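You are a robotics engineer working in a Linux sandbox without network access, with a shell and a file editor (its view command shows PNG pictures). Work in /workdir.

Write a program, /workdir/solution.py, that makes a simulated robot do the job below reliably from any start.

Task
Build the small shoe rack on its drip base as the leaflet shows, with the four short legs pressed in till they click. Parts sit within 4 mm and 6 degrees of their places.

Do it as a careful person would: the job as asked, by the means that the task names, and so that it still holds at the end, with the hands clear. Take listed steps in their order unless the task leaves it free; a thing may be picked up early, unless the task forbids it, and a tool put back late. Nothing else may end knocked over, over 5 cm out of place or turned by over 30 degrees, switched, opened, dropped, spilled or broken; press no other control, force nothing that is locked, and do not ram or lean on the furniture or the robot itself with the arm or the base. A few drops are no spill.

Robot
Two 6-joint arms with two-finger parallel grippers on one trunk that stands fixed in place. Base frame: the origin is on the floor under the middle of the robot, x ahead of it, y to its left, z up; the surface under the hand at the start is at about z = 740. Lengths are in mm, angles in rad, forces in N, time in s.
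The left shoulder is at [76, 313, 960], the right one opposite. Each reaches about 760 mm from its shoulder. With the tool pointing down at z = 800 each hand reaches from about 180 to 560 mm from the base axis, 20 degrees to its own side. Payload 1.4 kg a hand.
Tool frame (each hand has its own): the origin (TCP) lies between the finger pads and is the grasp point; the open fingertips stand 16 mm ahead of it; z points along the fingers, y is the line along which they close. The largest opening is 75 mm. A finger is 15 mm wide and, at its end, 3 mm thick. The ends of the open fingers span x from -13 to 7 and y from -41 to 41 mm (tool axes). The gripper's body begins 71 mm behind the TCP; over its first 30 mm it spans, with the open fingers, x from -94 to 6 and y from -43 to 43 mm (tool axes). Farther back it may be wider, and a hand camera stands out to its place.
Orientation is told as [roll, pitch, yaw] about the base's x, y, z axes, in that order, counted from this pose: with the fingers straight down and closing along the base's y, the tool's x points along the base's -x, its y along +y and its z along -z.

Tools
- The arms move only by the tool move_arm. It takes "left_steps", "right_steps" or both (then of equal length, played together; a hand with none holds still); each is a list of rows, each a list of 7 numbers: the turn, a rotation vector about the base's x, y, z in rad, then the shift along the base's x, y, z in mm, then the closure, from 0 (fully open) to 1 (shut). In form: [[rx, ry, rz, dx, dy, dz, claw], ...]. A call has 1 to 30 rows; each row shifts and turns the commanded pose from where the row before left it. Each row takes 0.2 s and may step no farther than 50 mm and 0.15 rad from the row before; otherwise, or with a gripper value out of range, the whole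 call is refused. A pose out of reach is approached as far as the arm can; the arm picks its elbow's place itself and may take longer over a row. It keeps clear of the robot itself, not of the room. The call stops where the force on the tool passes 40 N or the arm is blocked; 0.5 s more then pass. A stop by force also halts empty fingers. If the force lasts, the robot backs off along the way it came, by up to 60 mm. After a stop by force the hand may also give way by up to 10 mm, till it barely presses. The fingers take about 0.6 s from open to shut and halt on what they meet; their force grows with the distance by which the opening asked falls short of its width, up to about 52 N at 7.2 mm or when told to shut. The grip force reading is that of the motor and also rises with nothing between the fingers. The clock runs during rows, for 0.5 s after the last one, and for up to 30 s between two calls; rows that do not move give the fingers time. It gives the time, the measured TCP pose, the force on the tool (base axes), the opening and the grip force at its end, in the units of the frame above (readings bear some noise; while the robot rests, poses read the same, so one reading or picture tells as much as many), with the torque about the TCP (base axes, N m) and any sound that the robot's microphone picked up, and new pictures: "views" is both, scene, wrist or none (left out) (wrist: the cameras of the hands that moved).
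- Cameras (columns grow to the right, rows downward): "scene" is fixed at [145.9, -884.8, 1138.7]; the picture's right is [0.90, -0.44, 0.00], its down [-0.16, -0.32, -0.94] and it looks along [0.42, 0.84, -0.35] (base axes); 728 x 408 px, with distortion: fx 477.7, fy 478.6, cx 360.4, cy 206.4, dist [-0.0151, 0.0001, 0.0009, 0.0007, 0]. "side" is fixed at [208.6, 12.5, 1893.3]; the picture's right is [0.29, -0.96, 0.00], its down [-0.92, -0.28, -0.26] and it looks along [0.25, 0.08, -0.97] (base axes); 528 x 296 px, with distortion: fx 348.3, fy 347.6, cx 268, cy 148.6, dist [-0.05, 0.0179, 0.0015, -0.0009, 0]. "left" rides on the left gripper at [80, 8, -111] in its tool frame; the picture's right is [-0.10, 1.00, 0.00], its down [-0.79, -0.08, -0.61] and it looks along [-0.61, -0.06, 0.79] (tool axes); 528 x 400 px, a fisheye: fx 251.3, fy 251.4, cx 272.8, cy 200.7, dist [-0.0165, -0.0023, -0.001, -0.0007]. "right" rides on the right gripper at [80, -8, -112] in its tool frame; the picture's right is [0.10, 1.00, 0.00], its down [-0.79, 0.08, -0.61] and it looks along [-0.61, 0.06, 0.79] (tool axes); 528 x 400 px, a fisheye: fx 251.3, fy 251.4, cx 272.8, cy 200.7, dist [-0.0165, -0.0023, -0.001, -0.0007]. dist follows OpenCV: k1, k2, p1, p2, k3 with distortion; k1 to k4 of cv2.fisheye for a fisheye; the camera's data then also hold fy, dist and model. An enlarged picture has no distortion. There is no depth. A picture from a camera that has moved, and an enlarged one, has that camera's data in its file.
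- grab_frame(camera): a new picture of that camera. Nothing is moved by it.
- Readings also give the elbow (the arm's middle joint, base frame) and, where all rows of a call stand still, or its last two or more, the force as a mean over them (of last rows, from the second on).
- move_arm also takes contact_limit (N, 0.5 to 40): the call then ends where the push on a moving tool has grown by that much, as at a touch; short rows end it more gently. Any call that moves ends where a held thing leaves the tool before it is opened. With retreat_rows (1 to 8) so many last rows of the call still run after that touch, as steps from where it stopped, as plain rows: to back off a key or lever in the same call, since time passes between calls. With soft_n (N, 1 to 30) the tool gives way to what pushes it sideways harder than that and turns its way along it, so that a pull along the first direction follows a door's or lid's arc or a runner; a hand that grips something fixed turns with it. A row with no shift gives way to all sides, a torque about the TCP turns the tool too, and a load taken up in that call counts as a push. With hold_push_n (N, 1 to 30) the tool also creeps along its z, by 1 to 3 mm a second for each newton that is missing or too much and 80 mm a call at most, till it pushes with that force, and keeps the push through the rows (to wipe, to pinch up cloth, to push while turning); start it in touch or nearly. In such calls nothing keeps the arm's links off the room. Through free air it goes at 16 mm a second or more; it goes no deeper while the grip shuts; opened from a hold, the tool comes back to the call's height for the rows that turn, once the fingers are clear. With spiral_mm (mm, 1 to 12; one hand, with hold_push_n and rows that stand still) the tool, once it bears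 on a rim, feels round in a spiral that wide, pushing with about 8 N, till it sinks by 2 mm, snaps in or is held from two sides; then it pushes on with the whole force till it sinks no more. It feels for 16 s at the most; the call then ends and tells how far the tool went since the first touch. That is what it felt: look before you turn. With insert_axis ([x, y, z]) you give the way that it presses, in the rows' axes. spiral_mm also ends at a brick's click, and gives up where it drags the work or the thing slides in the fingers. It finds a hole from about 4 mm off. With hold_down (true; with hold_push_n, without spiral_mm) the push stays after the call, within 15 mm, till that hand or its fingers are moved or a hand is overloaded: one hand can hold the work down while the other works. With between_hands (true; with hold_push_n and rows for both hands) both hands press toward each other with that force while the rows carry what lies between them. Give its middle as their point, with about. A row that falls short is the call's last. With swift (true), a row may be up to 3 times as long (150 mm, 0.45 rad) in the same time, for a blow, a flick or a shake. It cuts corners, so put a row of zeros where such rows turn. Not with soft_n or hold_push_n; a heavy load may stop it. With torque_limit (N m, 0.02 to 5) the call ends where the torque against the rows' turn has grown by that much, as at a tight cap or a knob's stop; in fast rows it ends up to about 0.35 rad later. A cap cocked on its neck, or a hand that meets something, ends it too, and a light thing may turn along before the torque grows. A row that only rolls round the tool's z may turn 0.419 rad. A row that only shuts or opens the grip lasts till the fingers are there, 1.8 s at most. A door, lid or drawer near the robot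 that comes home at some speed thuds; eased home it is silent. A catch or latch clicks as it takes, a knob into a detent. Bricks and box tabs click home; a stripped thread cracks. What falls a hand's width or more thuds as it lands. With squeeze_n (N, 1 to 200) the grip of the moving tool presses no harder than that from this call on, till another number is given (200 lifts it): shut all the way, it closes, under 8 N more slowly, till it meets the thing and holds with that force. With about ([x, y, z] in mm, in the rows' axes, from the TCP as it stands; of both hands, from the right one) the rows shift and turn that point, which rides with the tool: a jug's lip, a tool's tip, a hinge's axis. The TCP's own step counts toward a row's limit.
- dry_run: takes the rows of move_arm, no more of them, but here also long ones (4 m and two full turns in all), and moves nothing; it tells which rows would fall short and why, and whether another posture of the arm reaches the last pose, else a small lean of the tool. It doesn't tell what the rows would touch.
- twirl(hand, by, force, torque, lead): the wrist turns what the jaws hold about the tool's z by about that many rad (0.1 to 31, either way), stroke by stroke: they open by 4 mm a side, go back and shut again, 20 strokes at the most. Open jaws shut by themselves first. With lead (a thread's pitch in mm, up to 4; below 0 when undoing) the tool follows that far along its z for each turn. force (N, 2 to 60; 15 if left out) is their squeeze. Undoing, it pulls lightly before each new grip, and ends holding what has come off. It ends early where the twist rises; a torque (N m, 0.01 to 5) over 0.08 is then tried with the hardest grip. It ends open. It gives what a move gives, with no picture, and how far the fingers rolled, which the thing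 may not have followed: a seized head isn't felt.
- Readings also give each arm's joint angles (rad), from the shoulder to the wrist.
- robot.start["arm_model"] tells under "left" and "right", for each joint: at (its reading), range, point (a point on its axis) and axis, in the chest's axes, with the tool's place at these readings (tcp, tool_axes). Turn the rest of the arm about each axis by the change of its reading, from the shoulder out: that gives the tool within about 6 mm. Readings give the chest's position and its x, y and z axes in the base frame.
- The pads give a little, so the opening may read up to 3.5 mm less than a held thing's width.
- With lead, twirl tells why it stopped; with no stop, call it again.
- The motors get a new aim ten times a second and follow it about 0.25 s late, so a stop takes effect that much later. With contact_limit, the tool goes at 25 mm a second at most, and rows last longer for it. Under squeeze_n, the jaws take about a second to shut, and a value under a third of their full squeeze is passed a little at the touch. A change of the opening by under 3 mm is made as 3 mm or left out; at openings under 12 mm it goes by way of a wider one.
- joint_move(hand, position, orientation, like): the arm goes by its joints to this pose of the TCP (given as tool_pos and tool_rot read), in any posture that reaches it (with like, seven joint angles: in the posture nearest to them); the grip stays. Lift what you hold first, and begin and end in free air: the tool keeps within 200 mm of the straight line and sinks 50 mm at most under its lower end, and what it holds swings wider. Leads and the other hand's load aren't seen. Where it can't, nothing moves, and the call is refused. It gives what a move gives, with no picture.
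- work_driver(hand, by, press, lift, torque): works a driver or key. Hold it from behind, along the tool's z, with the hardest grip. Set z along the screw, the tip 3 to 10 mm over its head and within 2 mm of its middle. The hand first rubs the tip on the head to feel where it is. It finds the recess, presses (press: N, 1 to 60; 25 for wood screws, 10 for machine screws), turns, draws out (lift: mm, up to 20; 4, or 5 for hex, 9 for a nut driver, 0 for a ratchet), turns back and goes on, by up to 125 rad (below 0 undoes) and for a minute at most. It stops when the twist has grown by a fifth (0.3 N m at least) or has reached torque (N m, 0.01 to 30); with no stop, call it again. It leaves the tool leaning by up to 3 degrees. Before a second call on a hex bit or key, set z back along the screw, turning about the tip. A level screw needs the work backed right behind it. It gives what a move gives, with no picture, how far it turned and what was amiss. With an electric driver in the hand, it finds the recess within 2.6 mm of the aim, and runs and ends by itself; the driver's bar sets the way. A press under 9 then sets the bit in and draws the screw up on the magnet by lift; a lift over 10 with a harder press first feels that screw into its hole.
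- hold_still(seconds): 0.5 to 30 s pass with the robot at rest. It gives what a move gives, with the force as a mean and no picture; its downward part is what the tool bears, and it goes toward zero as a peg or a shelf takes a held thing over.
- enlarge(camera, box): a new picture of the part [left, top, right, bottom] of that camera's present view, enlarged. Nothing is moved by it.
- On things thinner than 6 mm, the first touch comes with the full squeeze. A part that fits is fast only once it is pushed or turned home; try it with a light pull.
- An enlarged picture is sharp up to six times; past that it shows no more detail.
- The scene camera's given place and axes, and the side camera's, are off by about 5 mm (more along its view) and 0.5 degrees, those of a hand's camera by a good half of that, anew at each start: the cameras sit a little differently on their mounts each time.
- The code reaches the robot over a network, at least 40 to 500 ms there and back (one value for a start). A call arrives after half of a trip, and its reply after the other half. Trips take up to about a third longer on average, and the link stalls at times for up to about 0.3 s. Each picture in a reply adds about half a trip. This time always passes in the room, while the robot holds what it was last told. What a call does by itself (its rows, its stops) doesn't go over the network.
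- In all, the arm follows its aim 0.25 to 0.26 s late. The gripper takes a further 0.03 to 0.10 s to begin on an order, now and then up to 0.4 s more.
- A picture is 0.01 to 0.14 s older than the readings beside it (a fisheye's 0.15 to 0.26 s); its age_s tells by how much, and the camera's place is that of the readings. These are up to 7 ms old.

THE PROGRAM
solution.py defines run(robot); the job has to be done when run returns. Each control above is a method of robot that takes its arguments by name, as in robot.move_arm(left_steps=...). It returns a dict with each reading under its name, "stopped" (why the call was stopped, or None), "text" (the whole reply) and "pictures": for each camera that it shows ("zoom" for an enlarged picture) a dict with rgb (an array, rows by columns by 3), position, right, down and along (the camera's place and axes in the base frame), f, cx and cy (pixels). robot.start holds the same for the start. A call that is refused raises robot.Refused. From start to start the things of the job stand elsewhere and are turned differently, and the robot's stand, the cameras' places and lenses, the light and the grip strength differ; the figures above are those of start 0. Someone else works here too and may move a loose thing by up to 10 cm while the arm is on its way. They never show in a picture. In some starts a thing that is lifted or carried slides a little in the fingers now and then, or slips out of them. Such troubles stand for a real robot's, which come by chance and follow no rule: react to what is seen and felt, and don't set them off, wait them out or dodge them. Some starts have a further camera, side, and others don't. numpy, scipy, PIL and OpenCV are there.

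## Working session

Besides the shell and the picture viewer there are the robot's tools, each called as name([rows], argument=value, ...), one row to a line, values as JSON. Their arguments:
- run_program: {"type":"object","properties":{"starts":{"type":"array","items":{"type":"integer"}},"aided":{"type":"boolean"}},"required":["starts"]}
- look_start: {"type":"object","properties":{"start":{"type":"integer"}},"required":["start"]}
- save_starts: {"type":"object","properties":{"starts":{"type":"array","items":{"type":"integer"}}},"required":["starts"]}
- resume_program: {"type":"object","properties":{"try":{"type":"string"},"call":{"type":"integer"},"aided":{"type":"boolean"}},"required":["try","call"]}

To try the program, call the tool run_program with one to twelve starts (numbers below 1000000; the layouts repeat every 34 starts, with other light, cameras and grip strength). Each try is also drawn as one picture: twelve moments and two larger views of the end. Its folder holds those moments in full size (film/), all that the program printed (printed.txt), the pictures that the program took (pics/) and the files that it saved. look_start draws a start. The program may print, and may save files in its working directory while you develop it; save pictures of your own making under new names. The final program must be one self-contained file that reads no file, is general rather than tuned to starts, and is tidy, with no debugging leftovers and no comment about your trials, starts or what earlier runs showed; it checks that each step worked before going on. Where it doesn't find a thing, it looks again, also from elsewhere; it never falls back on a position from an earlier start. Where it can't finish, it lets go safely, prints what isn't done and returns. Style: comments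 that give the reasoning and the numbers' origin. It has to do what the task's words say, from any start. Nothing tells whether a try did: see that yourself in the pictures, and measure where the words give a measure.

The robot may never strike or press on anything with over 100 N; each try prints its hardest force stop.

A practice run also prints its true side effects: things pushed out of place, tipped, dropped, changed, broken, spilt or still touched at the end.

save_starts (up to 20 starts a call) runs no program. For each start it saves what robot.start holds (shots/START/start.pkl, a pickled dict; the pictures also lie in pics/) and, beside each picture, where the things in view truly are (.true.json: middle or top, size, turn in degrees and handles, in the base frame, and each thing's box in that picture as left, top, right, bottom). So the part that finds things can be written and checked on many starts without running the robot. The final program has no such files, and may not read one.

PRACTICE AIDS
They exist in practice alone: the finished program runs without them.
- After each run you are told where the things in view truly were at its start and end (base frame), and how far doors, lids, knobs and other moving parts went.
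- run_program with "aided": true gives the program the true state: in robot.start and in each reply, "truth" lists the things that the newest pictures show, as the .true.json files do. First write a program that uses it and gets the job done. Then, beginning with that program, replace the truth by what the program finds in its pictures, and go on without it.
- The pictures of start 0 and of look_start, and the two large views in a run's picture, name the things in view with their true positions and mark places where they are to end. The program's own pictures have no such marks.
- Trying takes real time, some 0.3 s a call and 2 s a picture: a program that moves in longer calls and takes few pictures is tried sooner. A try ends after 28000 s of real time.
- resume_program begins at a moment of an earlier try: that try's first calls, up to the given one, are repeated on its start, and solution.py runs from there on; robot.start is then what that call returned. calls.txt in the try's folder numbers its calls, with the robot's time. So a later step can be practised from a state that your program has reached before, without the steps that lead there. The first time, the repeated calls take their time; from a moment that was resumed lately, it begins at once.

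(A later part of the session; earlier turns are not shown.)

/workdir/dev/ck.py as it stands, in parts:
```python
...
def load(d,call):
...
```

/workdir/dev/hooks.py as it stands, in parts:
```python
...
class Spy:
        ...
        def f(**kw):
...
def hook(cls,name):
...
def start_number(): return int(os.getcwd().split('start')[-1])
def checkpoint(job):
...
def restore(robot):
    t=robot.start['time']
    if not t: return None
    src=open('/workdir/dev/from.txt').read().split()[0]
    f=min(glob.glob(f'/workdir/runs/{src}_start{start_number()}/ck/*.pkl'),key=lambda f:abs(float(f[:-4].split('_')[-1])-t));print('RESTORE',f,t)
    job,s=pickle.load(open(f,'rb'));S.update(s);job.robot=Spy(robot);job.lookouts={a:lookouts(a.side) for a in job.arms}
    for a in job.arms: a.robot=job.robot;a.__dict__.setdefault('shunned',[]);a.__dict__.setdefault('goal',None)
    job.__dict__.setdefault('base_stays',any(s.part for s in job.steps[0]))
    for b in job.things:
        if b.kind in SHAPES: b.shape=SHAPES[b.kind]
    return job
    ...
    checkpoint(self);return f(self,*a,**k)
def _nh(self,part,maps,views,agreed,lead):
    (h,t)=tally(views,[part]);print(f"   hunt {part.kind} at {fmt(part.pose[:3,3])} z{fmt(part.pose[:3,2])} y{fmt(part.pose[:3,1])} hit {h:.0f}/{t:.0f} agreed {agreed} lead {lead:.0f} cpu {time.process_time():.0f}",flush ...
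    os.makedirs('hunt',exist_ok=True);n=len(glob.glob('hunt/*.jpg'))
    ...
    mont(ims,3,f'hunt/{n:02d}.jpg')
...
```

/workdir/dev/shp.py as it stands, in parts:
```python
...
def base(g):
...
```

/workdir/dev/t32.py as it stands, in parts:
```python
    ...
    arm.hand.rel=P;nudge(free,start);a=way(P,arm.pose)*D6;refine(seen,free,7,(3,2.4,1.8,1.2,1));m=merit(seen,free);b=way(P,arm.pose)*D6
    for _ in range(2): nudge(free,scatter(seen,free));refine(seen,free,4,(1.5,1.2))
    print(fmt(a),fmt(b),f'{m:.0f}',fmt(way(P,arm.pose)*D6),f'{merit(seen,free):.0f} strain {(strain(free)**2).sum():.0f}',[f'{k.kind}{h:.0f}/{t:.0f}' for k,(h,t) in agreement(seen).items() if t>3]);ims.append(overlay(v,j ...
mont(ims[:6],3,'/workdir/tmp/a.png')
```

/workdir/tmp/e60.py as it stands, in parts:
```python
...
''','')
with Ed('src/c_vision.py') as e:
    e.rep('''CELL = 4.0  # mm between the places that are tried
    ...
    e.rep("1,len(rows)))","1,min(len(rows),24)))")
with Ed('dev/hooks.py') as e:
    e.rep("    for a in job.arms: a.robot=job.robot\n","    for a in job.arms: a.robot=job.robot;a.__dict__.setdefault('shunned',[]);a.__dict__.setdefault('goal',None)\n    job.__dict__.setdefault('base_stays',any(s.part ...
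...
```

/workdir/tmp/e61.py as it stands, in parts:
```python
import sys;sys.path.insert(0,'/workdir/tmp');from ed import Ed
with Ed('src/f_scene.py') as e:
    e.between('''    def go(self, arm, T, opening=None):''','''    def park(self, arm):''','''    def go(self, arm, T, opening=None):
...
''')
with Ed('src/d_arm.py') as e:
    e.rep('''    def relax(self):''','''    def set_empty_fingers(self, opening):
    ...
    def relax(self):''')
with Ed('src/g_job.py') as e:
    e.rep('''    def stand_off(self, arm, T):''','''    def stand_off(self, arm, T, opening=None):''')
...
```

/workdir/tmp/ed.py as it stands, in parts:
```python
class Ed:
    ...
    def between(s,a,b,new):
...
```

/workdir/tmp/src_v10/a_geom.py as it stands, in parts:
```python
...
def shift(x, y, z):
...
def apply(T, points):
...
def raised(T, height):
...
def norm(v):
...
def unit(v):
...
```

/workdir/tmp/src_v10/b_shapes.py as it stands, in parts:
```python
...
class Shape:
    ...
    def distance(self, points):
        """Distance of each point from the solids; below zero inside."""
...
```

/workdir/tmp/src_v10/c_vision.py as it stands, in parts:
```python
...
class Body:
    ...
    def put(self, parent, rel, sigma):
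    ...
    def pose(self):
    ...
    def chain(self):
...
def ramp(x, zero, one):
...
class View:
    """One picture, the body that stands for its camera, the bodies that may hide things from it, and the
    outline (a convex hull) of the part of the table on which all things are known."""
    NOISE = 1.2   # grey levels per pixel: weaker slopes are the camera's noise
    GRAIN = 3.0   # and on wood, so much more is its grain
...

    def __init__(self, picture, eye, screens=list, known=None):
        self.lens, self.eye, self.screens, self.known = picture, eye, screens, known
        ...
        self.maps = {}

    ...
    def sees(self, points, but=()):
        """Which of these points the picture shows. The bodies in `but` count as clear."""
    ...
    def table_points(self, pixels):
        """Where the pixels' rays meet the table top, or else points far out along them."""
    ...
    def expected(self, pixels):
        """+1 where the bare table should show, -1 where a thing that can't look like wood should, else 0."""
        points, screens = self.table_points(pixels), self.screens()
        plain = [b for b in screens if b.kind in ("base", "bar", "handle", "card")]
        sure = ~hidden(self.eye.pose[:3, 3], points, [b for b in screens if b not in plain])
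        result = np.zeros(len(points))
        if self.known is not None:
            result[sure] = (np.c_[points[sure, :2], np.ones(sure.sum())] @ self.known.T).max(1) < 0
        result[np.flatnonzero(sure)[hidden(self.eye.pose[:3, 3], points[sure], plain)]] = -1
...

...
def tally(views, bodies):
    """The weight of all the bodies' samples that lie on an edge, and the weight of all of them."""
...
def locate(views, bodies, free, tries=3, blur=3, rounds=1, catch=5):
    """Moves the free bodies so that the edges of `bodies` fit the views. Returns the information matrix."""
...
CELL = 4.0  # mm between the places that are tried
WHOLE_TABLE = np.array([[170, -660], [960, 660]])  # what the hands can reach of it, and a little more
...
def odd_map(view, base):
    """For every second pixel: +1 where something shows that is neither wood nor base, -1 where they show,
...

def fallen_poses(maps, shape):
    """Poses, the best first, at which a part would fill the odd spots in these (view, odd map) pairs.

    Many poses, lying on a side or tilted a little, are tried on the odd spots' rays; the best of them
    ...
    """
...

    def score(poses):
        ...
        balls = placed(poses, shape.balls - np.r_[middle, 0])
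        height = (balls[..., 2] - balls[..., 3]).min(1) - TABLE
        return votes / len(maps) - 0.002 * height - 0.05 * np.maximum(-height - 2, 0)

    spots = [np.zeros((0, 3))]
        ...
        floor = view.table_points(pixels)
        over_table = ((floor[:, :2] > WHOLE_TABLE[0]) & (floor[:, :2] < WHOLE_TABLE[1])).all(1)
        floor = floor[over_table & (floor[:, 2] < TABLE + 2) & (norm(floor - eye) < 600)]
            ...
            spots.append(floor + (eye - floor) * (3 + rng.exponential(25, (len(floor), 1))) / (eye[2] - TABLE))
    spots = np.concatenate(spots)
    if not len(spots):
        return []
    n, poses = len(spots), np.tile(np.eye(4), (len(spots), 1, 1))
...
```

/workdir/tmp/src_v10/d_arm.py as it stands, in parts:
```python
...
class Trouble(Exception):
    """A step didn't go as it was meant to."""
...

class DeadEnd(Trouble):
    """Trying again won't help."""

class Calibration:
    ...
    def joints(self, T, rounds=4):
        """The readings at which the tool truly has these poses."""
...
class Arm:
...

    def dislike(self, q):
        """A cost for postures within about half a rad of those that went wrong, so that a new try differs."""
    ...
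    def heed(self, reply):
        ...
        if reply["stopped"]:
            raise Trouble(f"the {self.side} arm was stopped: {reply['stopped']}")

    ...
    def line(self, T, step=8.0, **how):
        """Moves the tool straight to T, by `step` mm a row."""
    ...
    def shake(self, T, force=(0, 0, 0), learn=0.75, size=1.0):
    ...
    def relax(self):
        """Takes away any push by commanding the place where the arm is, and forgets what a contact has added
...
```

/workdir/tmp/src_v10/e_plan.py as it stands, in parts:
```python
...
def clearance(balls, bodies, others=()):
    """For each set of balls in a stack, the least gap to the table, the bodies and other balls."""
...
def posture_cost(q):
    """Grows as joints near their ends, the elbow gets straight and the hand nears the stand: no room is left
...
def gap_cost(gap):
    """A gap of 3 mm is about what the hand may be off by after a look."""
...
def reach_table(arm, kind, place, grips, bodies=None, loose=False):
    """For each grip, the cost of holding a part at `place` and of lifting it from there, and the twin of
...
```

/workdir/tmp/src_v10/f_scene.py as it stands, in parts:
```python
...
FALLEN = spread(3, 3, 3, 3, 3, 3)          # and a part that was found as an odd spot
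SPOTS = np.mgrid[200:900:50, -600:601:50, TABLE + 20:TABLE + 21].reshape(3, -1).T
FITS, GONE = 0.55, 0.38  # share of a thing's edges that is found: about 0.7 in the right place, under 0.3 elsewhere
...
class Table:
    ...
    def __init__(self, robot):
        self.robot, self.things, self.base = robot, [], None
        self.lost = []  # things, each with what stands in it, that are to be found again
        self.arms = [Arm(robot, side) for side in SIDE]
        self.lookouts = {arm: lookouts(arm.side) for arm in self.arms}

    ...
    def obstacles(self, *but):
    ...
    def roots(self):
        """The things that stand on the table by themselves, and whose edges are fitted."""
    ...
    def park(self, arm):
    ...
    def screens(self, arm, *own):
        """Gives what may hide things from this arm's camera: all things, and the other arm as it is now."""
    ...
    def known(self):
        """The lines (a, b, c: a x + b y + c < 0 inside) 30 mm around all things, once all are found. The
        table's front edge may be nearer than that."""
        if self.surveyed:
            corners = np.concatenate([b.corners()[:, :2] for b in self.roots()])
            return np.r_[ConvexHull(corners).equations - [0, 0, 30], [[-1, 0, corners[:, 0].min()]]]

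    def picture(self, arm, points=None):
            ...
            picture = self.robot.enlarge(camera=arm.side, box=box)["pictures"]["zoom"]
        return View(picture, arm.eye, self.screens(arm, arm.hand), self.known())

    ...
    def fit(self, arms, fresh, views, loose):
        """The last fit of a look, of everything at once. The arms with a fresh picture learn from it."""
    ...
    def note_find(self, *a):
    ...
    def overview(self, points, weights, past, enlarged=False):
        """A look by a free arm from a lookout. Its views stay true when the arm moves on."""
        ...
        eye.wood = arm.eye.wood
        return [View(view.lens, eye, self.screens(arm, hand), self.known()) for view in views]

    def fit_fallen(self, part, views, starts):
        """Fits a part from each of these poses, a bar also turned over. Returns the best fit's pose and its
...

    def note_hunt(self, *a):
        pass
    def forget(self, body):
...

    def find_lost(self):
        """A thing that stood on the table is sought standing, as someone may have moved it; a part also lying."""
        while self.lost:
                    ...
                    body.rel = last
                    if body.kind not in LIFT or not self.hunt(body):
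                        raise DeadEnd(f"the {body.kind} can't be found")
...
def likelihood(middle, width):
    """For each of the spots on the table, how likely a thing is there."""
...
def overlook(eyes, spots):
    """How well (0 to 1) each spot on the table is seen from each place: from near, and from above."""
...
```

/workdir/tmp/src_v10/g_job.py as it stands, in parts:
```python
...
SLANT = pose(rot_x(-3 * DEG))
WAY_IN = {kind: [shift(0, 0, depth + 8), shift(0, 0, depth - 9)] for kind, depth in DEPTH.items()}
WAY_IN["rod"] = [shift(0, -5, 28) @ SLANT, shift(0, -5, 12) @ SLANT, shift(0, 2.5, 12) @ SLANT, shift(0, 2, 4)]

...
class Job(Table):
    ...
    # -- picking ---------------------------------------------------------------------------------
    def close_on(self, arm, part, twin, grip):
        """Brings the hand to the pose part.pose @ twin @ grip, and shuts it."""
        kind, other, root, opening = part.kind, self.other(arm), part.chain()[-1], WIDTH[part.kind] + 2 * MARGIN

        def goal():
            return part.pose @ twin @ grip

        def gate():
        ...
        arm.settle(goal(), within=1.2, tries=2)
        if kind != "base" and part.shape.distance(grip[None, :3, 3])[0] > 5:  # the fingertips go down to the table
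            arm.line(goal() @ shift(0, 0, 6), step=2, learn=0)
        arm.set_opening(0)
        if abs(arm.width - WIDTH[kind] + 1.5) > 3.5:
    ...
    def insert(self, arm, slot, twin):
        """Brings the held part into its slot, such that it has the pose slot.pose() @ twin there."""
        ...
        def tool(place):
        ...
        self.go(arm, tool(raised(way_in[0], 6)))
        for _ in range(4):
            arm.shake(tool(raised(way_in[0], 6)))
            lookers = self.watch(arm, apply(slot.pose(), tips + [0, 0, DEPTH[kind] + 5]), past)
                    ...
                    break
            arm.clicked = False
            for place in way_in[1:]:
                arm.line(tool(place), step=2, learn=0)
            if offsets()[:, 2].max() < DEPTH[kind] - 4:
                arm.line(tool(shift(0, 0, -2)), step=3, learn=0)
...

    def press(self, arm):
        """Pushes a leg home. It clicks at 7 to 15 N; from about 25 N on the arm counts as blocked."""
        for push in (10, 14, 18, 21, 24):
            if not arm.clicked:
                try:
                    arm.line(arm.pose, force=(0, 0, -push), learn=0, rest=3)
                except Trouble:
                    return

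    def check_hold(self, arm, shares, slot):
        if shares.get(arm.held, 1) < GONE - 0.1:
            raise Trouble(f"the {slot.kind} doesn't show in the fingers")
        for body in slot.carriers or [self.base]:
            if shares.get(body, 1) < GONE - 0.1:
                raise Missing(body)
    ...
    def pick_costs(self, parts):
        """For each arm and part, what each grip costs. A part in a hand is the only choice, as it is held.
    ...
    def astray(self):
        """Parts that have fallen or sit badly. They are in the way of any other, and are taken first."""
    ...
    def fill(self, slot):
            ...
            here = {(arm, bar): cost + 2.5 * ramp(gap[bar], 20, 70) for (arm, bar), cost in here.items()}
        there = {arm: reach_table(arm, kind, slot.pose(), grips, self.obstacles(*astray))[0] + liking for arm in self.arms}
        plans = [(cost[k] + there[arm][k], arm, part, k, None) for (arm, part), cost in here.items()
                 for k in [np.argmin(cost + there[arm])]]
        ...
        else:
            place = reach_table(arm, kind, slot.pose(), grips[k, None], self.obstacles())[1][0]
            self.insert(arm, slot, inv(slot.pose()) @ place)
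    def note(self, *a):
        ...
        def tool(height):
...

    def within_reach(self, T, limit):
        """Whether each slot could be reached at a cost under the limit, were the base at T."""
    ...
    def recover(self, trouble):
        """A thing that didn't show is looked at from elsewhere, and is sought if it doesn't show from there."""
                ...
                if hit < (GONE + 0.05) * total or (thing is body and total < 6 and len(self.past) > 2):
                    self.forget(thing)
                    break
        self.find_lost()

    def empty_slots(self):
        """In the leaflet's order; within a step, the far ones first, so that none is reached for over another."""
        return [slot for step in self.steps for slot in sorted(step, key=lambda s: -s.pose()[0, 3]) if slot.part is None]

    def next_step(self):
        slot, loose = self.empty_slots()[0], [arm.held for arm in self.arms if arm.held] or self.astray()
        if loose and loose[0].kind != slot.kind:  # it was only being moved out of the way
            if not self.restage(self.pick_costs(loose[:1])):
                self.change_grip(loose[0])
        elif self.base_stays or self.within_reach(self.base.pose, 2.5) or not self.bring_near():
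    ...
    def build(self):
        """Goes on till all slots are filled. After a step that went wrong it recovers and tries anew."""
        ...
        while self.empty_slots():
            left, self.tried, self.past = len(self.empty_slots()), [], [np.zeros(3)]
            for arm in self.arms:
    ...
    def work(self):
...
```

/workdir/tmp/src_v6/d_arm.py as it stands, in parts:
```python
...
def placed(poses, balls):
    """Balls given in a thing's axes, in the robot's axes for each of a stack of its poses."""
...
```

View /workdir/tmp/a.png

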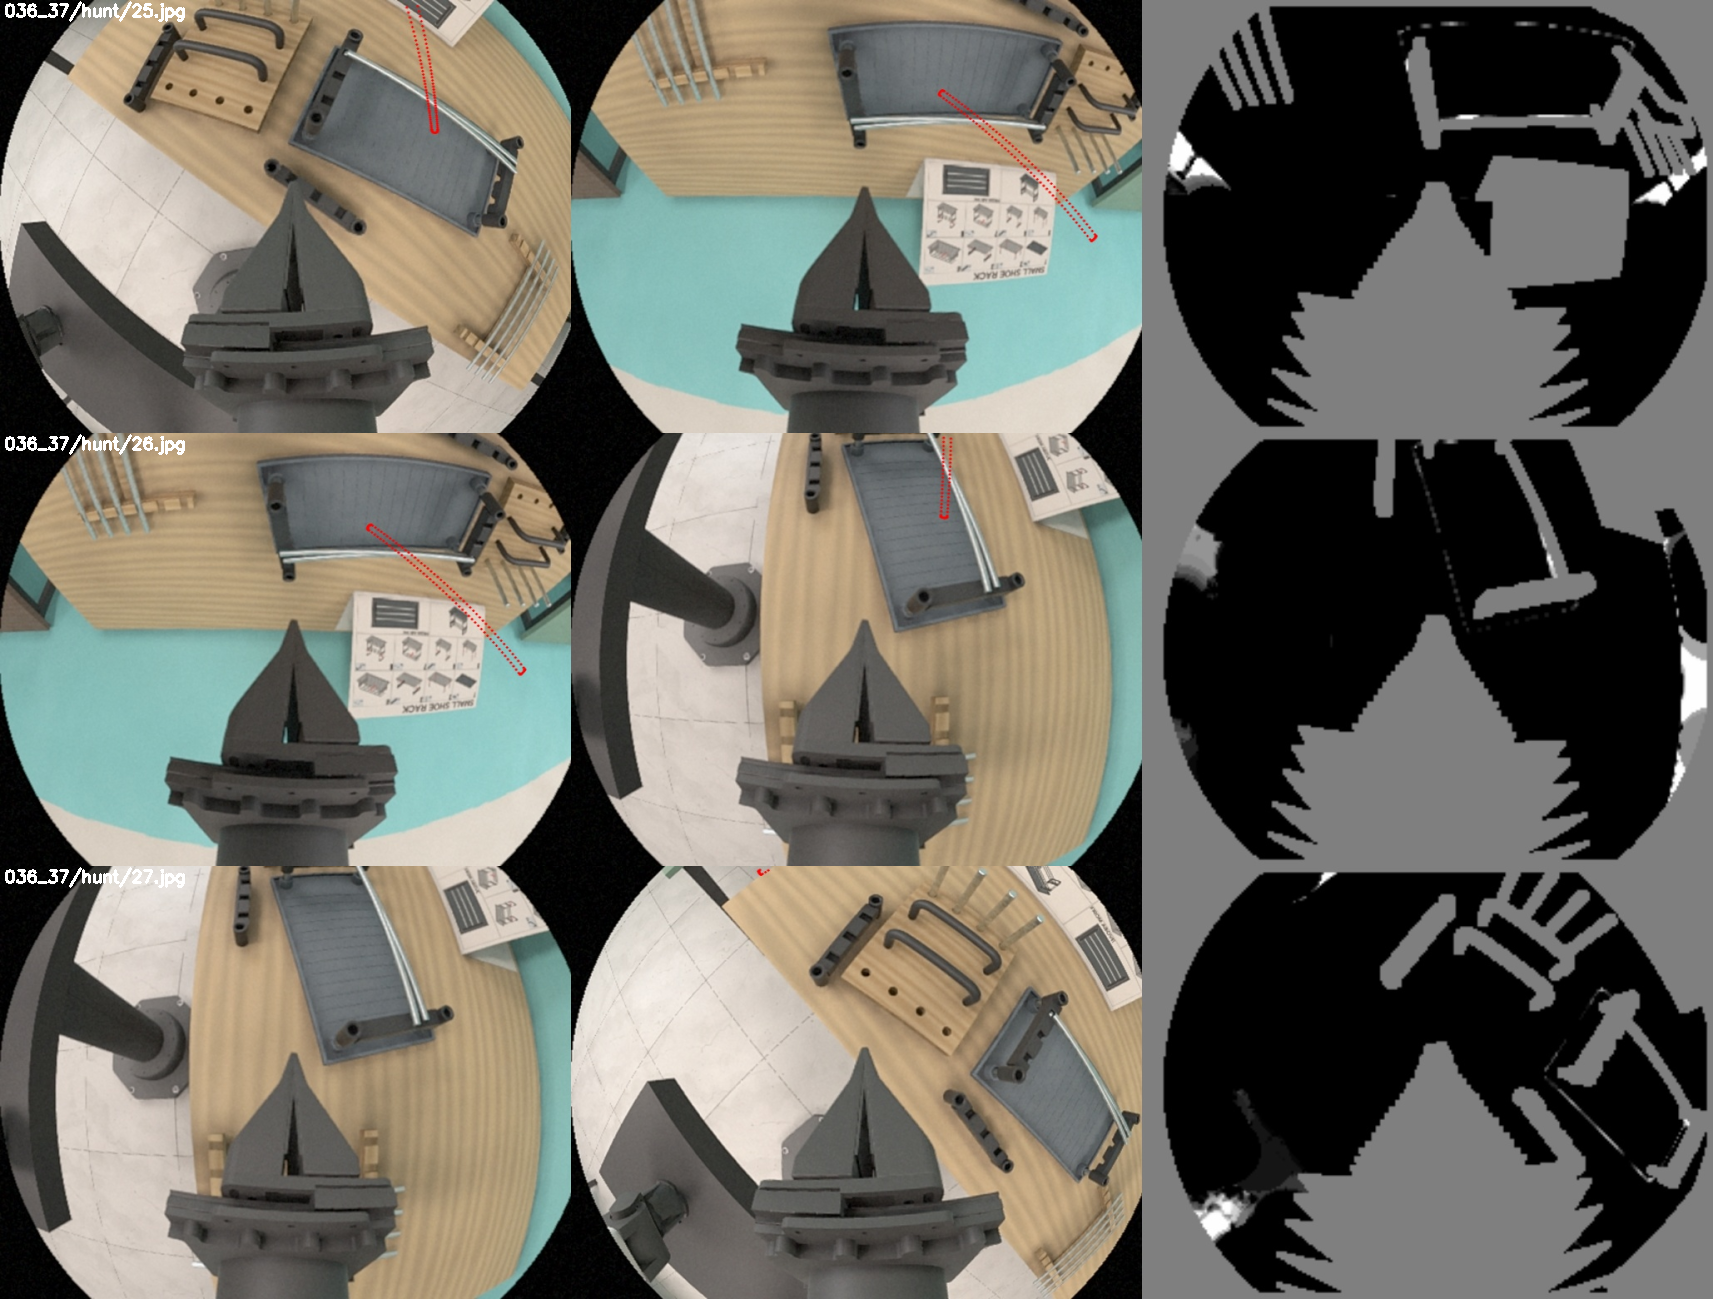

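```bash
cd /workdir && cat > tmp/e37.py <<'EOF'
import sys;sys.path.insert(0,'/workdir/tmp');from ed import Ed
with Ed('src/c_vision.py') as e:
    e.rep('''    """One picture, the body that stands for its camera, the bodies that may hide things from it, and the
    outline (a convex hull) of the part of the table on which all things are known."""''','''    """One picture and the body that stands for its camera. `screens` gives the bodies that may hide things
    from it, and `known` the outline (a convex hull) of the part of the table on which all things are known."""''')
    e.rep("screens=list, known=None):","screens=list, known=list):")
    e.rep('''        points, screens = self.table_points(pixels), self.screens()
''','''        points, screens, known = self.table_points(pixels), self.screens(), self.known()
''')
    e.rep('''        if self.known is not None:
            result[sure] = (np.c_[points[sure, :2], np.ones(sure.sum())] @ self.known.T).max(1) < 0''','''        if len(known):
            result[sure] = (np.c_[points[sure, :2], np.ones(sure.sum())] @ known.T).max(1) < 0''')
    e.rep('''def fallen_poses(maps, shape):
    """Poses, the best first, at which a part would fill the odd spots in these (view, odd map) pairs.
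''','''def skyline(bodies):
    """Gives, for points (n x m x 3), how high they are above the table and the bodies' bounds under them."""
    def cells(points):
        return ((points[..., :2] - WHOLE_TABLE[0]) / CELL).astype(np.float32)

    tops = np.zeros(cells(WHOLE_TABLE[1]).astype(int)[::-1], np.float32)
    for corners in sorted((body.corners() for body in bodies), key=lambda corners: corners[:, 2].max()):
        cv2.fillConvexPoly(tops, cv2.convexHull(cells(corners)).astype(np.int32), corners[:, 2].max() - TABLE)
    tops = cv2.dilate(tops, np.ones((5, 5)))
    return lambda points: points[..., 2] - TABLE - cv2.remap(tops, cells(points), None, cv2.INTER_NEAREST)


def fallen_poses(maps, shape, above):
    """Poses, the best first, at which a part would fill the odd spots in these (view, odd map) pairs, and
    wouldn't float over the skyline `above`.
''')
    e.rep('''        height = (balls[..., 2] - balls[..., 3]).min(1) - TABLE
        return votes / len(maps) - 0.002 * height - 0.05 * np.maximum(-height - 2, 0)
''','''        height, floating = (balls[..., 2] - balls[..., 3]).min(1) - TABLE, (above(balls) - balls[..., 3]).min(1)
        return votes / len(maps) - 0.0004 * height - 0.02 * np.maximum(floating, 0) - 0.05 * np.maximum(-height - 2, 0)
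''')
    e.between('''        over_table = ((floor[:, :2] > WHOLE_TABLE[0])''','''    spots = np.concatenate(spots)
''','''        floor = floor[floor[:, 2] < TABLE + 2]
        if len(floor):
            floor = rng.choice(floor, (200, 1000))
            heights = 3 + rng.exponential(rng.choice([15, 120], (200, 1000, 1)))
            points = floor + (eye - floor) * heights / (eye[2] - TABLE)
            over_table = ((points[..., :2] > WHOLE_TABLE[0]) & (points[..., :2] < WHOLE_TABLE[1])).all(2)
            spots.append(points[over_table & (above(points) < 40) & (norm(points - eye) < 600)][:30000 // len(maps)])
''')
    e.rep('''    if not len(spots):
        return []''','''    if len(spots) < 300:
        return []''')
with Ed('src/f_scene.py') as e:
    e.rep('''        self.lost = []  # things, each with what stands in it, that are to be found again
''','''        self.lost = []     # things, each with what stands in it, that are to be found again
        self.doubted = []  # places where a lost part seemed to be, but didn't show well or couldn't be taken
''')
    e.rep('''        if self.surveyed:
            corners = np.concatenate([b.corners()[:, :2] for b in self.roots()])
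            return np.r_[ConvexHull(corners).equations - [0, 0, 30], [[-1, 0, corners[:, 0].min()]]]
''','''        if not self.surveyed:
            return []
        corners = np.concatenate([b.corners()[:, :2] for b in self.roots()])
        return np.r_[ConvexHull(corners).equations - [0, 0, 30], [[-1, 0, corners[:, 0].min()]]]
''')
    e.rep("self.screens(arm, arm.hand), self.known())","self.screens(arm, arm.hand), self.known)")
    e.rep("self.screens(arm, hand), self.known())","self.screens(arm, hand), self.known)")
    e.between('''    def fit_fallen(self''','''    def note_hunt(self''','''    def unlikeliness(self, part):
        """How much more of its edges a part has to show at its pose, because it would float there, or lie
        inside other things by more than a socket's depth, or because that place has disappointed before."""
        balls = placed(part.pose[None], part.shape.balls).swapaxes(0, 1)
        gaps = clearance(balls, [b for b in self.obstacles(part) if b.kind != "unknown"])
        doubts = sum(cdist(balls[:, 0, :3], apply(T, part.shape.balls[:, :3])).min(1).mean() < 8 for T in self.doubted[-8:])
        return 0.01 * max(gaps.min() - 3, 0) + 0.5 * (gaps < -5).mean() ** 2, 0.05 * min(doubts, 4)

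    def fit_fallen(self, part, views, starts):
        """Fits a part from each of these poses, a bar also turned over. Returns the best fit's pose, its worth
        and its lead over the other ways round."""
        middle, results = (part.shape.low + part.shape.high) / 2, []
        flips = [(1, 1, 1), (1, -1, -1), (-1, 1, -1), (-1, -1, 1)][:4 if part.kind == "bar" else 1]
        for T, flip in itertools.product(starts, flips):
            part.put(None, T @ pose(np.diag(flip), middle - middle * flip), FALLEN)
            locate(views, [part], [part], tries=2)
            hit, total = tally(views, [part])
            self.note_find(part, 'fallen', hit, total, sum(self.unlikeliness(part)))
            results.append((hit - (GONE + sum(self.unlikeliness(part))) * total, part.pose))
        worth, T = max(results, key=lambda r: r[0])
        return T, worth, worth - max((w for w, U in results if len(flips) > 1 and norm(way(T, U)[3:]) > 1), default=0)

    def hunt(self, part, seats):
        """Seeks a part that may lie in any way, first around where it was, or that has dropped into one of the
        seats. What looks like it is looked at closely, till it fits from two sides; the longer the search,
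        the less well it has to fit. Tells whether it was found."""
        guess, need = part.pose, likelihood(part.corners().mean(0)[:2], 60)
        above = skyline([b for b in self.obstacles() if b.kind != "unknown"])
        maps, views, past, promising, agreed = [], [], [np.zeros(3)], False, 0
        for count in range(26):
            part.rel = guess
            new = self.overview(part.corners(), np.ones(8), past, True) if promising else self.overview(SPOTS, need, past)
            need *= 1 - 0.6 * new[0].sees(SPOTS) * overlook(new[0].eye.pose[None, :3, 3], SPOTS)[0]
            maps, views = maps[-2:] + [(new[0], odd_map(new[0], self.base))], views[-4:] + new
            self.things.append(part)
            starts = fallen_poses(maps, part.shape, above)[:1 if agreed else 4] + seats * (not agreed)
            found, worth, lead = self.fit_fallen(part, views, [guess] + starts)
            part.rel = found
            hit, total = tally(new, [part])
            fits = hit > (np.interp(count, (6, 18), (FITS, GONE + 0.08)) + self.unlikeliness(part)[0]) * total > 6
            self.doubted += [guess] * (promising and not fits)
            guess, agreed, promising = found, (agreed + fits) * promising, worth > 1.5
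            self.note_hunt(part, maps, views, agreed, lead)
            if promising and agreed >= 2 and lead > 10:
                part.put(self.base, inv(self.base.pose) @ guess, FALLEN / 2)
                return True
            self.things.remove(part)
        return False

''')
    e.rep('''    def find_lost(self):
        """A thing that stood on the table is sought standing, as someone may have moved it; a part also lying."""''','''    def find_lost(self, slots):
        """A thing that stood on the table is sought standing, as someone may have moved it; a part also lying,
        and in these slots."""''')
    e.rep("not self.hunt(body):","not self.hunt(body, [s.pose() for s in slots if s.kind == body.kind]):")
with Ed('src/d_arm.py') as e:
    e.rep('''    def dislike(self, q):''','''    def grips(self, kind):
        """The grips on a part of this kind; for the held part, as it has shifted between the pads."""
        return GRIPS[kind][0] @ inv(self.grip.rel) if self.held else GRIPS[kind][0]

    def dislike(self, q):''')
with Ed('src/g_job.py') as e:
    e.rep('shift(0, -5, 12) @ SLANT, shift(0, 2.5, 12) @ SLANT','shift(0, -5, 10.5) @ SLANT, shift(0, 2.5, 10.5) @ SLANT')
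    e.rep('''    def close_on(self, arm, part, twin, grip):
        """Brings the hand to the pose part.pose @ twin @ grip, and shuts it."""
        kind, other, root, opening = part.kind, self.other(arm), part.chain()[-1], WIDTH[part.kind] + 2 * MARGIN
''','''    def approach(self, arm, part, twin, grip, opening):
        """Brings the hand to the pose part.pose @ twin @ grip, with a look from just before it."""
        kind, other, root = part.kind, self.other(arm), part.chain()[-1]
''')
    e.rep('''        if kind != "base" and part.shape.distance(grip[None, :3, 3])[0] > 5:  # the fingertips go down to the table
            arm.line(goal() @ shift(0, 0, 6), step=2, learn=0)
''','''
    def close_on(self, arm, part, twin, grip):
        kind, opening = part.kind, WIDTH[part.kind] + 2 * MARGIN
        self.approach(arm, part, twin, grip, opening)
        if kind != "base" and part.shape.distance(grip[None, :3, 3])[0] > 5:  # the fingertips go down to the table
            arm.line(part.pose @ twin @ grip @ shift(0, 0, 6), step=2, learn=0)
''')
    e.rep('''        for _ in range(4):
            arm.shake(tool(raised(way_in[0], 6)))''','''        for _ in range(2):
            arm.shake(tool(raised(way_in[0], 6)))''')
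    e.rep('''            arm.clicked = False
''','''            arm.clicked = False
            if kind == "rod":  # friction leaves the hand up to 9 mm high, which would take the low end over the wall
                arm.line(tool(way_in[1]), step=2, learn=0.9)
''')
    e.between('''    def press(self, arm):''','''    def check_hold''','''    def press(self, arm):
        """Pushes a leg home. It clicks at 7 to 15 N. The arm counts as blocked from about 25 N on, and at full
        reach from 14; wriggling then frees what the joints' friction has taken of the push."""
        try:
            for push in (10, 14, 18, 21, 24):
                if not arm.clicked:
                    arm.line(arm.pose, force=(0, 0, -push), learn=0, rest=3)
        except Stopped:
            for push in (8, 11):
                if not arm.clicked:
                    with contextlib.suppress(Stopped):
                        arm.shake(arm.pose, (0, 0, -push), learn=0)

''')
    e.rep('''        there = {arm: reach_table(arm, kind, slot.pose(), grips, self.obstacles(*astray))[0] + liking for arm in self.arms}
''','''        if astray and min(cost.min() for cost in here.values()) > 12 and self.poke(astray[0]):
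            return
        there = {arm: reach_table(arm, kind, slot.pose(), arm.grips(kind), self.obstacles(*astray))[0] + liking
                 for arm in self.arms}
''')
    e.rep("slot.pose(), grips[k, None], self.obstacles())[1][0]","slot.pose(), arm.grips(kind)[k, None], self.obstacles())[1][0]")
    e.rep('''    def within_reach(self, T, limit):''','''    def plan_poke(self, part):
        """The cost, arm, first tool pose and push for shoving a lying leg, post or rod by one of its ends."""
        bodies, ends, plans = self.obstacles(part), apply(part.pose, part.shape.tubes[0, :6].reshape(2, 3)), []
        turns = [aim(yaw * DEG, lean * DEG, roll * DEG)
                 for yaw in range(0, 360, 30) for lean in (0, 20, 40) for roll in (-20, 0, 20)]
        for (near, far), side, arm in itertools.product((ends, ends[::-1]), (1, -1), self.arms):
            along = unit((far - near) * [1, 1, 0])
            out = side * np.cross(EZ, along)
            push, swept = 55 * along + 22 * out, [40 * along + 4 * out + 4 * EZ, 15 * out + 4 * EZ]
            room = clearance(placed(np.array([shift(*d) @ part.pose for d in swept]), part.shape.balls), bodies)
            starts = np.array([pose(R, near - 14 * along + 3 * out - 2 * EZ) @ shift(0, 0, -16) for R in turns])
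            path = np.array([shift(*d) @ starts for d in (30 * EZ, 0 * push, push / 2, push)])
            q = arm.calibration.joints(path.reshape(-1, 4, 4))
            balls = arm.balls(q, 0)
            gaps = np.minimum(clearance(balls, bodies).reshape(4, -1).min(0), clearance(balls, [part]).reshape(4, -1)[:2].min(0))
            cost = (posture_cost(q) + arm.dislike(q)).reshape(4, -1).mean(0) + gap_cost(gaps) + 8 * ramp(room, 2, -4).sum()
            plans.append((cost.min(), arm, starts[cost.argmin()], push))
        return min(plans, key=lambda plan: plan[0])

    def poke(self, part):
        """A leg, post or rod that has rolled against something leaves no room for a finger beside it. The shut
        fingers push it along itself and a little outward, which swings that end out. Tells whether they could."""
        if len(part.shape.tubes) > 1:
            return False
        cost, arm, start, push = self.plan_poke(part)
        self.note("poke", cost, arm.side, inv(part.pose) @ start, start)
        if cost < np.inf:
            self.park(self.other(arm))
            self.approach(arm, part, np.eye(4), inv(part.pose) @ start, 0)
            arm.line(shift(*push - 4 * EZ) @ arm.pose, step=3, learn=0)  # low, so that friction can't lift it over the end
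            arm.relax()
            arm.line(shift(*-push / 8) @ raised(arm.pose, 40), step=5)
            self.forget(part)
            self.find_lost(self.open_slots())
        return cost < np.inf

    def within_reach(self, T, limit):''')
    e.rep('''                    self.forget(thing)
                    break
        self.find_lost()
''','''                    self.forget(thing)
                    break
        for part in self.astray():
            if self.tried.count(part) % 3 == 2:  # it may have been a false find
                self.doubted.append(part.pose)
                self.tried.append(part)
                self.forget(part)
        self.find_lost(self.open_slots())

    def open_slots(self):
        """The empty slots that a part could have dropped into."""
        return [slot for slot in self.empty_slots() if all(slot.carriers)]
''')
    e.rep('''            self.find_lost()
            self.build()''','''            self.find_lost(self.open_slots())
            self.build()''')
    e.rep("left, self.tried, self.past = len(self.empty_slots()), [], [np.zeros(3)]","left, self.tried, self.doubted, self.past = len(self.empty_slots()), [], [], [np.zeros(3)]")
with Ed('src/d_arm.py') as e:
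    e.rep('''class DeadEnd(Trouble):''','''class Stopped(Trouble):
    """The robot has ended a move by itself."""


class DeadEnd(Trouble):''')
    e.rep('''raise Trouble(f"the {self.side} arm was stopped''','''raise Stopped(f"the {self.side} arm was stopped''')
with Ed('dev/hooks.py') as e:
    e.rep("    job.__dict__.setdefault('base_stays'","    job.__dict__.setdefault('doubted',[]);job.__dict__.setdefault('base_stays'")
EOF
python3 tmp/e37.py; cat dev/ck.py dev/stub_job.py dev/wrap.py; grep -n "known" dev/*.py
```

```text
from hooks import *
import __main__,hooks
def load(d,call):
    f=glob.glob(f'/workdir/runs/{d}/ck/{call:04d}_*.pkl')[0]
    job,s=pickle.load(open(f,'rb'));job.lookouts={a:lookouts(a.side) for a in job.arms}
    for b in job.things:
        if b.kind in SHAPES: b.shape=SHAPES[b.kind]
    for a in job.arms: a.__dict__.setdefault('shunned',[]);a.__dict__.setdefault('goal',None)
    return job
import sys;sys.path.insert(0,'/workdir/dev')
from hooks import *
def run(robot):
    job=None
    try:
        job=restore(robot)
        if job is None:
            job=Job(Spy(robot));job.survey();compare(job)
        exec(open('/workdir/dev/inject.py').read(),globals(),dict(job=job))
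        job.work();msg='DONE'
    except Exception as e: traceback.print_exc(file=sys.stdout);msg=repr(e)
    try: job.finish()
    except Exception as e: traceback.print_exc(file=sys.stdout);msg+=' FINISH '+repr(e)
    print(' '*2600+msg)
from dbg import *
import json, traceback
def truth_things(s):
    T={}
    for f in glob.glob(f'/workdir/shots/{s%34}/pics/*.true.json'):
        for t in json.load(open(f))['things']: T[(t['name'],tuple(t['centre']))]=t
    T=list(T.values());B=[];mk=lambda k,p,T,sg=None:B.append(Body(k,SHAPES[k],p,T,sg)) or B[-1]
    get=lambda n:[t for t in T if t['name']==n]
    t=get('drip base')[0];mk('base',None,on_table(*t['centre'][:2],t['yaw']*DEG),STANDING)
    for t in get('side bar'): mk('bar',None,on_table(*t['centre'][:2],t['yaw']*DEG),STANDING)
    P=np.array([t['centre'][:2] for t in get('long post')]);h=np.array(get('hoop handle')[0]['centre'][:2]);d=unit(P.mean(0)-h)
    H=mk('holder',None,on_table(*(P.mean(0)-90*d),np.arctan2(d[1],d[0])),STANDING);x,y,a=pickle.load(open('/workdir/dev/leaflets.pkl','rb'))[s%34];mk('card',mk('leaflet',None,on_table(x,y,a*DEG),STANDING),pose(rot_y(29.7*DEG),[0,0,46]))
    for y in np.linspace(-70,70,4):
        mk('leg',H,shift(-90,y,6),spread(.3,.3,0,1,1,0));mk('post',H,shift(90,y,6),spread(.3,.3,0,1,1,0))
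    for x in (-35,30): mk('handle',H,shift(x,0,6),spread(.5,.5,0,0,1,.3))
    R=get('shelf rod');c=np.mean([t['centre'] for t in R],0);rest=mk('rest',None,on_table(*c[:2],R[0]['yaw']*DEG+np.pi/2),STANDING)
    for k in range(6): mk('rod',rest,shift((k-2.5)*38,0,23),spread(.5,1.5,0,0,0,.1))
    return B
def init_truth(job,s):
    job.things=truth_things(s);job.base=job.things[0]
def gdesc(g):
    return f'{g[:3,3].round(0)} z{g[:3,2].round(2)}'
Job.note=lambda self,k,c,side,g,h:print(f'== {k} cost {c:.1f} {side} {gdesc(g)}', '' if h is None else (f'HANDOVER {gdesc(h[0])} {gdesc(h[2])}' if isinstance(h,tuple) and h else f'-> {h[:2,3].round(0)} {yaw_of(h)/DEG:.0f}' if not isinstance(h,tuple) else 'NONE'),flush=True)
Job.note_look=lambda self,k,a,b:print('    *',k,*[str(x.round(1)) for x in a],*(['->']+[str(x.round(1)) for x in b])*(k!='drag' and not np.allclose(a,b)),flush=True)
dev/hooks.py:49:        record(self,before=[P]);print(f"  [{S['calls']}] scout{S['n']}",arms[0].side[0],fmt(way(P,arms[0].pose)*D6),'known',[b.kind for b in self.roots()],f'cpu {time.process_time():.0f}',flush=True)
dev/replay.py:33:    return [View(p,job.arms[k].eye,job.screens(job.arms[k],job.arms[k].hand),job.known()) for p,k in zip(job.pics,job.who)]
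```

```bash
cd /workdir && cat > tmp/e38.py <<'EOF'
import sys;sys.path.insert(0,'/workdir/tmp');from ed import Ed
with Ed('src/g_job.py') as e:
    e.rep("for cost in here.values()) > 12 and","for cost in here.values()) > 16 and")
    e.rep('''        if len(part.shape.tubes) > 1:
            return False
''','''        if part.kind in ("bar", "handle") or np.ptp(part.corners()[:, 2]) > 30:
            return False
''')
with Ed('dev/hooks.py') as e:
    e.rep("a.__dict__.setdefault('goal',None)\n","a.__dict__.setdefault('goal',None);a.view=View(a.view.lens,a.eye)\n")
    e.rep("def _nh(self","""@hook(Job,'recover')
def _(f,self,trouble):
    self.pending=(type(trouble).__name__,getattr(trouble,'body',None));checkpoint(self);self.pending=None;return f(self,trouble)
def _nh(self""")
with Ed('dev/stub_job.py') as e:
    e.rep("        job.work();","""        if getattr(job,'pending',None):
            k,b=job.pending;job.pending=None
            try: Job.recover(job,globals()[k](b or 'x'))
            except DeadEnd: raise
            except Trouble as t: print('Trying anew (resumed):',t)
        job.work();""")
with Ed('dev/replay.py') as e: e.rep("job.known())","job.known)")
EOF
python3 tmp/e38.py; cp dev/stub_job.py solution.py; export OMP_NUM_THREADS=1 OPENBLAS_NUM_THREADS=1
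ls runs/036_start46/ck runs/036_start48/ck | tr '\n' ' '; grep -n -E "hunt |Trying" runs/036_start46/printed.txt | head -8 | cut -c1-150
cat > tmp/t56.py <<'EOF'
import sys;sys.path.insert(0,'/workdir/dev')
from ck import *
for d in ('036_start46','036_start48'):
    call=int(sorted(glob.glob(f'/workdir/runs/{d}/ck/*'))[-19].split('/')[-1][:4])
    job=load(d,call);job.doubted=[]
    part=job.astray()[0];print(d,call,part.kind,part.pose.round(2),job.unlikeliness(part))
    print('pick',[ (a.side,c.min()) for (a,p),c in job.pick_costs([part]).items()])
    t=time.time();c,arm,start,push=job.plan_poke(part);print(c,arm.side,start.round(2),push.round(),time.time()-t)
EOF
python3 tmp/t56.py
```

```text
runs/036_start46/ck: 0025_74.1.pkl 0048_135.5.pkl 0068_181.3.pkl 0096_250.0.pkl 0098_254.6.pkl 0100_256.6.pkl 0102_258.6.pkl 0104_260.5.pkl 0106_262.6.pkl 0108_264.5.pkl 0110_266.6.pkl 0112_268.6.pkl 0114_270.6.pkl 0116_272.6.pkl 0118_274.6.pkl 0120_276.6.pkl 0122_278.6.pkl 0124_280.6.pkl 0126_282.7.pkl 0128_284.7.pkl 0130_286.8.pkl 0132_288.8.pkl  runs/036_start48/ck: 0022_64.5.pkl 0053_150.0.pkl 0082_226.8.pkl 0114_307.5.pkl 0145_389.7.pkl 0176_462.8.pkl 0205_528.3.pkl 0243_615.9.pkl 0315_770.9.pkl 0344_840.7.pkl 0368_906.3.pkl 0370_912.1.pkl 0372_914.5.pkl 0374_916.9.pkl 0376_919.2.pkl 0378_921.6.pkl 0380_924.0.pkl 0382_926.4.pkl 0384_928.8.pkl 0386_931.1.pkl 0388_933.5.pkl 0390_936.0.pkl 0392_938.3.pkl 0394_940.7.pkl 0396_943.0.pkl 0398_945.5.pkl 0400_947.8.pkl 0402_950.2.pkl 0404_952.6.pkl 259:Trying anew: the leg slipped out of the fingers.
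278:   hunt leg at [533.3 339.3 744.3] z[-0.4 -0.6 0.6] y[0.9 -0.2 0.4] hit 5/9 agreed 0 lead 1 cpu 45
289:   hunt leg at [514.6 342.6 746.3] z[0.9 -0.3 0.1] y[-0.1 0.0 1.0] hit 16/22 agreed 0 lead 7 cpu 48
300:   hunt leg at [514.1 333.6 752.2] z[1.0 -0.1 -0.2] y[-0.2 -0.4 -0.9] hit 63/89 agreed 1 lead 29 cpu 50
308:   hunt leg at [512.8 335.8 749.5] z[1.0 -0.2 -0.1] y[-0.1 -0.4 -0.9] hit 105/150 agreed 2 lead 48 cpu 53
311:Trying anew: no hand can bring a leg to its place.
316:Trying anew: no hand can bring a leg to its place.
321:Trying anew: no hand can bring a leg to its place.
036_start46 96 leg [[ -0.13  -0.14   0.98 512.83]
 [ -0.88  -0.44  -0.18 335.82]
 [  0.46  -0.89  -0.06 749.47]
 [  0.     0.     0.     1.  ]] (np.float64(0.0), 0.0)
pick [('left', np.float64(inf)), ('right', np.float64(inf))]
0.9514578553549792 left [[ -0.81   0.37   0.45 491.82]
 [  0.47   0.87   0.14 333.14]
 [ -0.34   0.32  -0.88 761.56]
 [  0.     0.     0.     1.  ]] [ 50. -32.   0.] 0.3959236145019531
036_start48 368 post [[  0.03  -0.04   1.   464.94]
 [  0.51  -0.86  -0.05 198.14]
 [  0.86   0.51  -0.01 746.04]
 [  0.     0.     0.     1.  ]] (np.float64(0.0), 0.0)
pick [('left', np.float64(inf)), ('right', np.float64(inf))]
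3.316149213760406 left [[ -1.     0.     0.   451.3 ]
 [  0.     1.     0.   195.85]
 [  0.     0.    -1.   760.04]
 [  0.     0.     0.     1.  ]] [ 54. -25.   0.] 0.41467761993408203
```

```bash
cd /workdir && echo 036 > dev/from.txt && cat > dev/inject.py <<'EOF'
import drops
def limit(job,n):
    left=len(job.empty_slots());f=Job.next_step
    def g(self):
        if len(self.empty_slots())<=left-n: raise DeadEnd('LIMIT')
        return f(self)
    Job.next_step=g
limit(job,3 if start_number()==45 else 1)
EOF
```

```text
(no output)
```

resume_program(try="036_start46", call=96, aided=true)

```text
start 46: the program ran to its end; ended at 713 s after 195 calls; force stops 0; side effects: none; picture: runs/037_start46/film.png
truly, at the start (base frame, mm): drip base middle [578.0, 80.0, 754.0], turned -83.0 degrees; long post middle [584.0, 490.0, 811.0], turned -103.0 degrees; long post middle [573.0, 445.0, 811.0], turned -103.0 degrees; long post middle [563.0, 399.0, 811.0], turned -103.0 degrees; long post middle [552.0, 354.0, 811.0], turned -103.0 degrees; side bar middle [337.0, 222.0, 762.0], turned -10.0 degrees; side bar middle [342.0, -8.0, 762.0], turned -173.0 degrees; shelf rod middle [578.0, -183.0, 763.0], turned 0.0 degrees; shelf rod middle [577.0, -221.0, 763.0], turned 0.0 degrees; shelf rod middle [577.0, -259.0, 763.0], turned 0.0 degrees; side bar middle [413.0, 210.0, 762.0], turned -179.0 degrees; side bar middle [404.0, -27.0, 762.0], turned 7.0 degrees; shelf rod middle [577.0, -297.0, 763.0], turned 0.0 degrees; shelf rod middle [577.0, -335.0, 763.0], turned 0.0 degrees; shelf rod middle [576.0, -373.0, 763.0], turned 0.0 degrees; hoop handle middle [446.0, 451.0, 784.0], turned -13.0 degrees
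truly, at the end (base frame, mm): drip base middle [578.0, 80.0, 754.0], turned -83.0 degrees; long post middle [584.0, 490.0, 811.0], turned -103.0 degrees; long post middle [573.0, 445.0, 811.0], turned -103.0 degrees; long post middle [563.0, 399.0, 811.0], turned -103.0 degrees; long post middle [552.0, 354.0, 811.0], turned -103.0 degrees; side bar middle [337.0, 222.0, 762.0], turned -10.0 degrees; side bar middle [342.0, -8.0, 762.0], turned -173.0 degrees; shelf rod middle [578.0, -183.0, 763.0], turned 0.0 degrees; shelf rod middle [577.0, -221.0, 763.0], turned 0.0 degrees; shelf rod middle [577.0, -259.0, 763.0], turned 0.0 degrees; side bar middle [411.0, 206.0, 762.0], turned -177.0 degrees; side bar middle [404.0, -27.0, 762.0], turned 7.0 degrees; shelf rod middle [577.0, -297.0, 763.0], turned 0.0 degrees; shelf rod middle [577.0, -335.0, 763.0], turned 0.0 degrees; shelf rod middle [576.0, -373.0, 763.0], turned 0.0 degrees; hoop handle middle [446.0, 451.0, 784.0], turned -13.0 degrees
                                                                                                                                                                                                                                                                                                                                                                                                                                                                                                                                                                                                                                                                                                                                                                                                                                                                                                                                                                                                                                                                                                                                                                                                                                                                                                                                                                                                                                   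                                                                                                                                                                                                                                                                                                                                                                                                                                                                                                                                                                                                                                                                                                                                                                                                                                                                                                                                                                                                                                                                                            TypeError("can't multiply sequence by non-int of type 'numpy.bool'")
```

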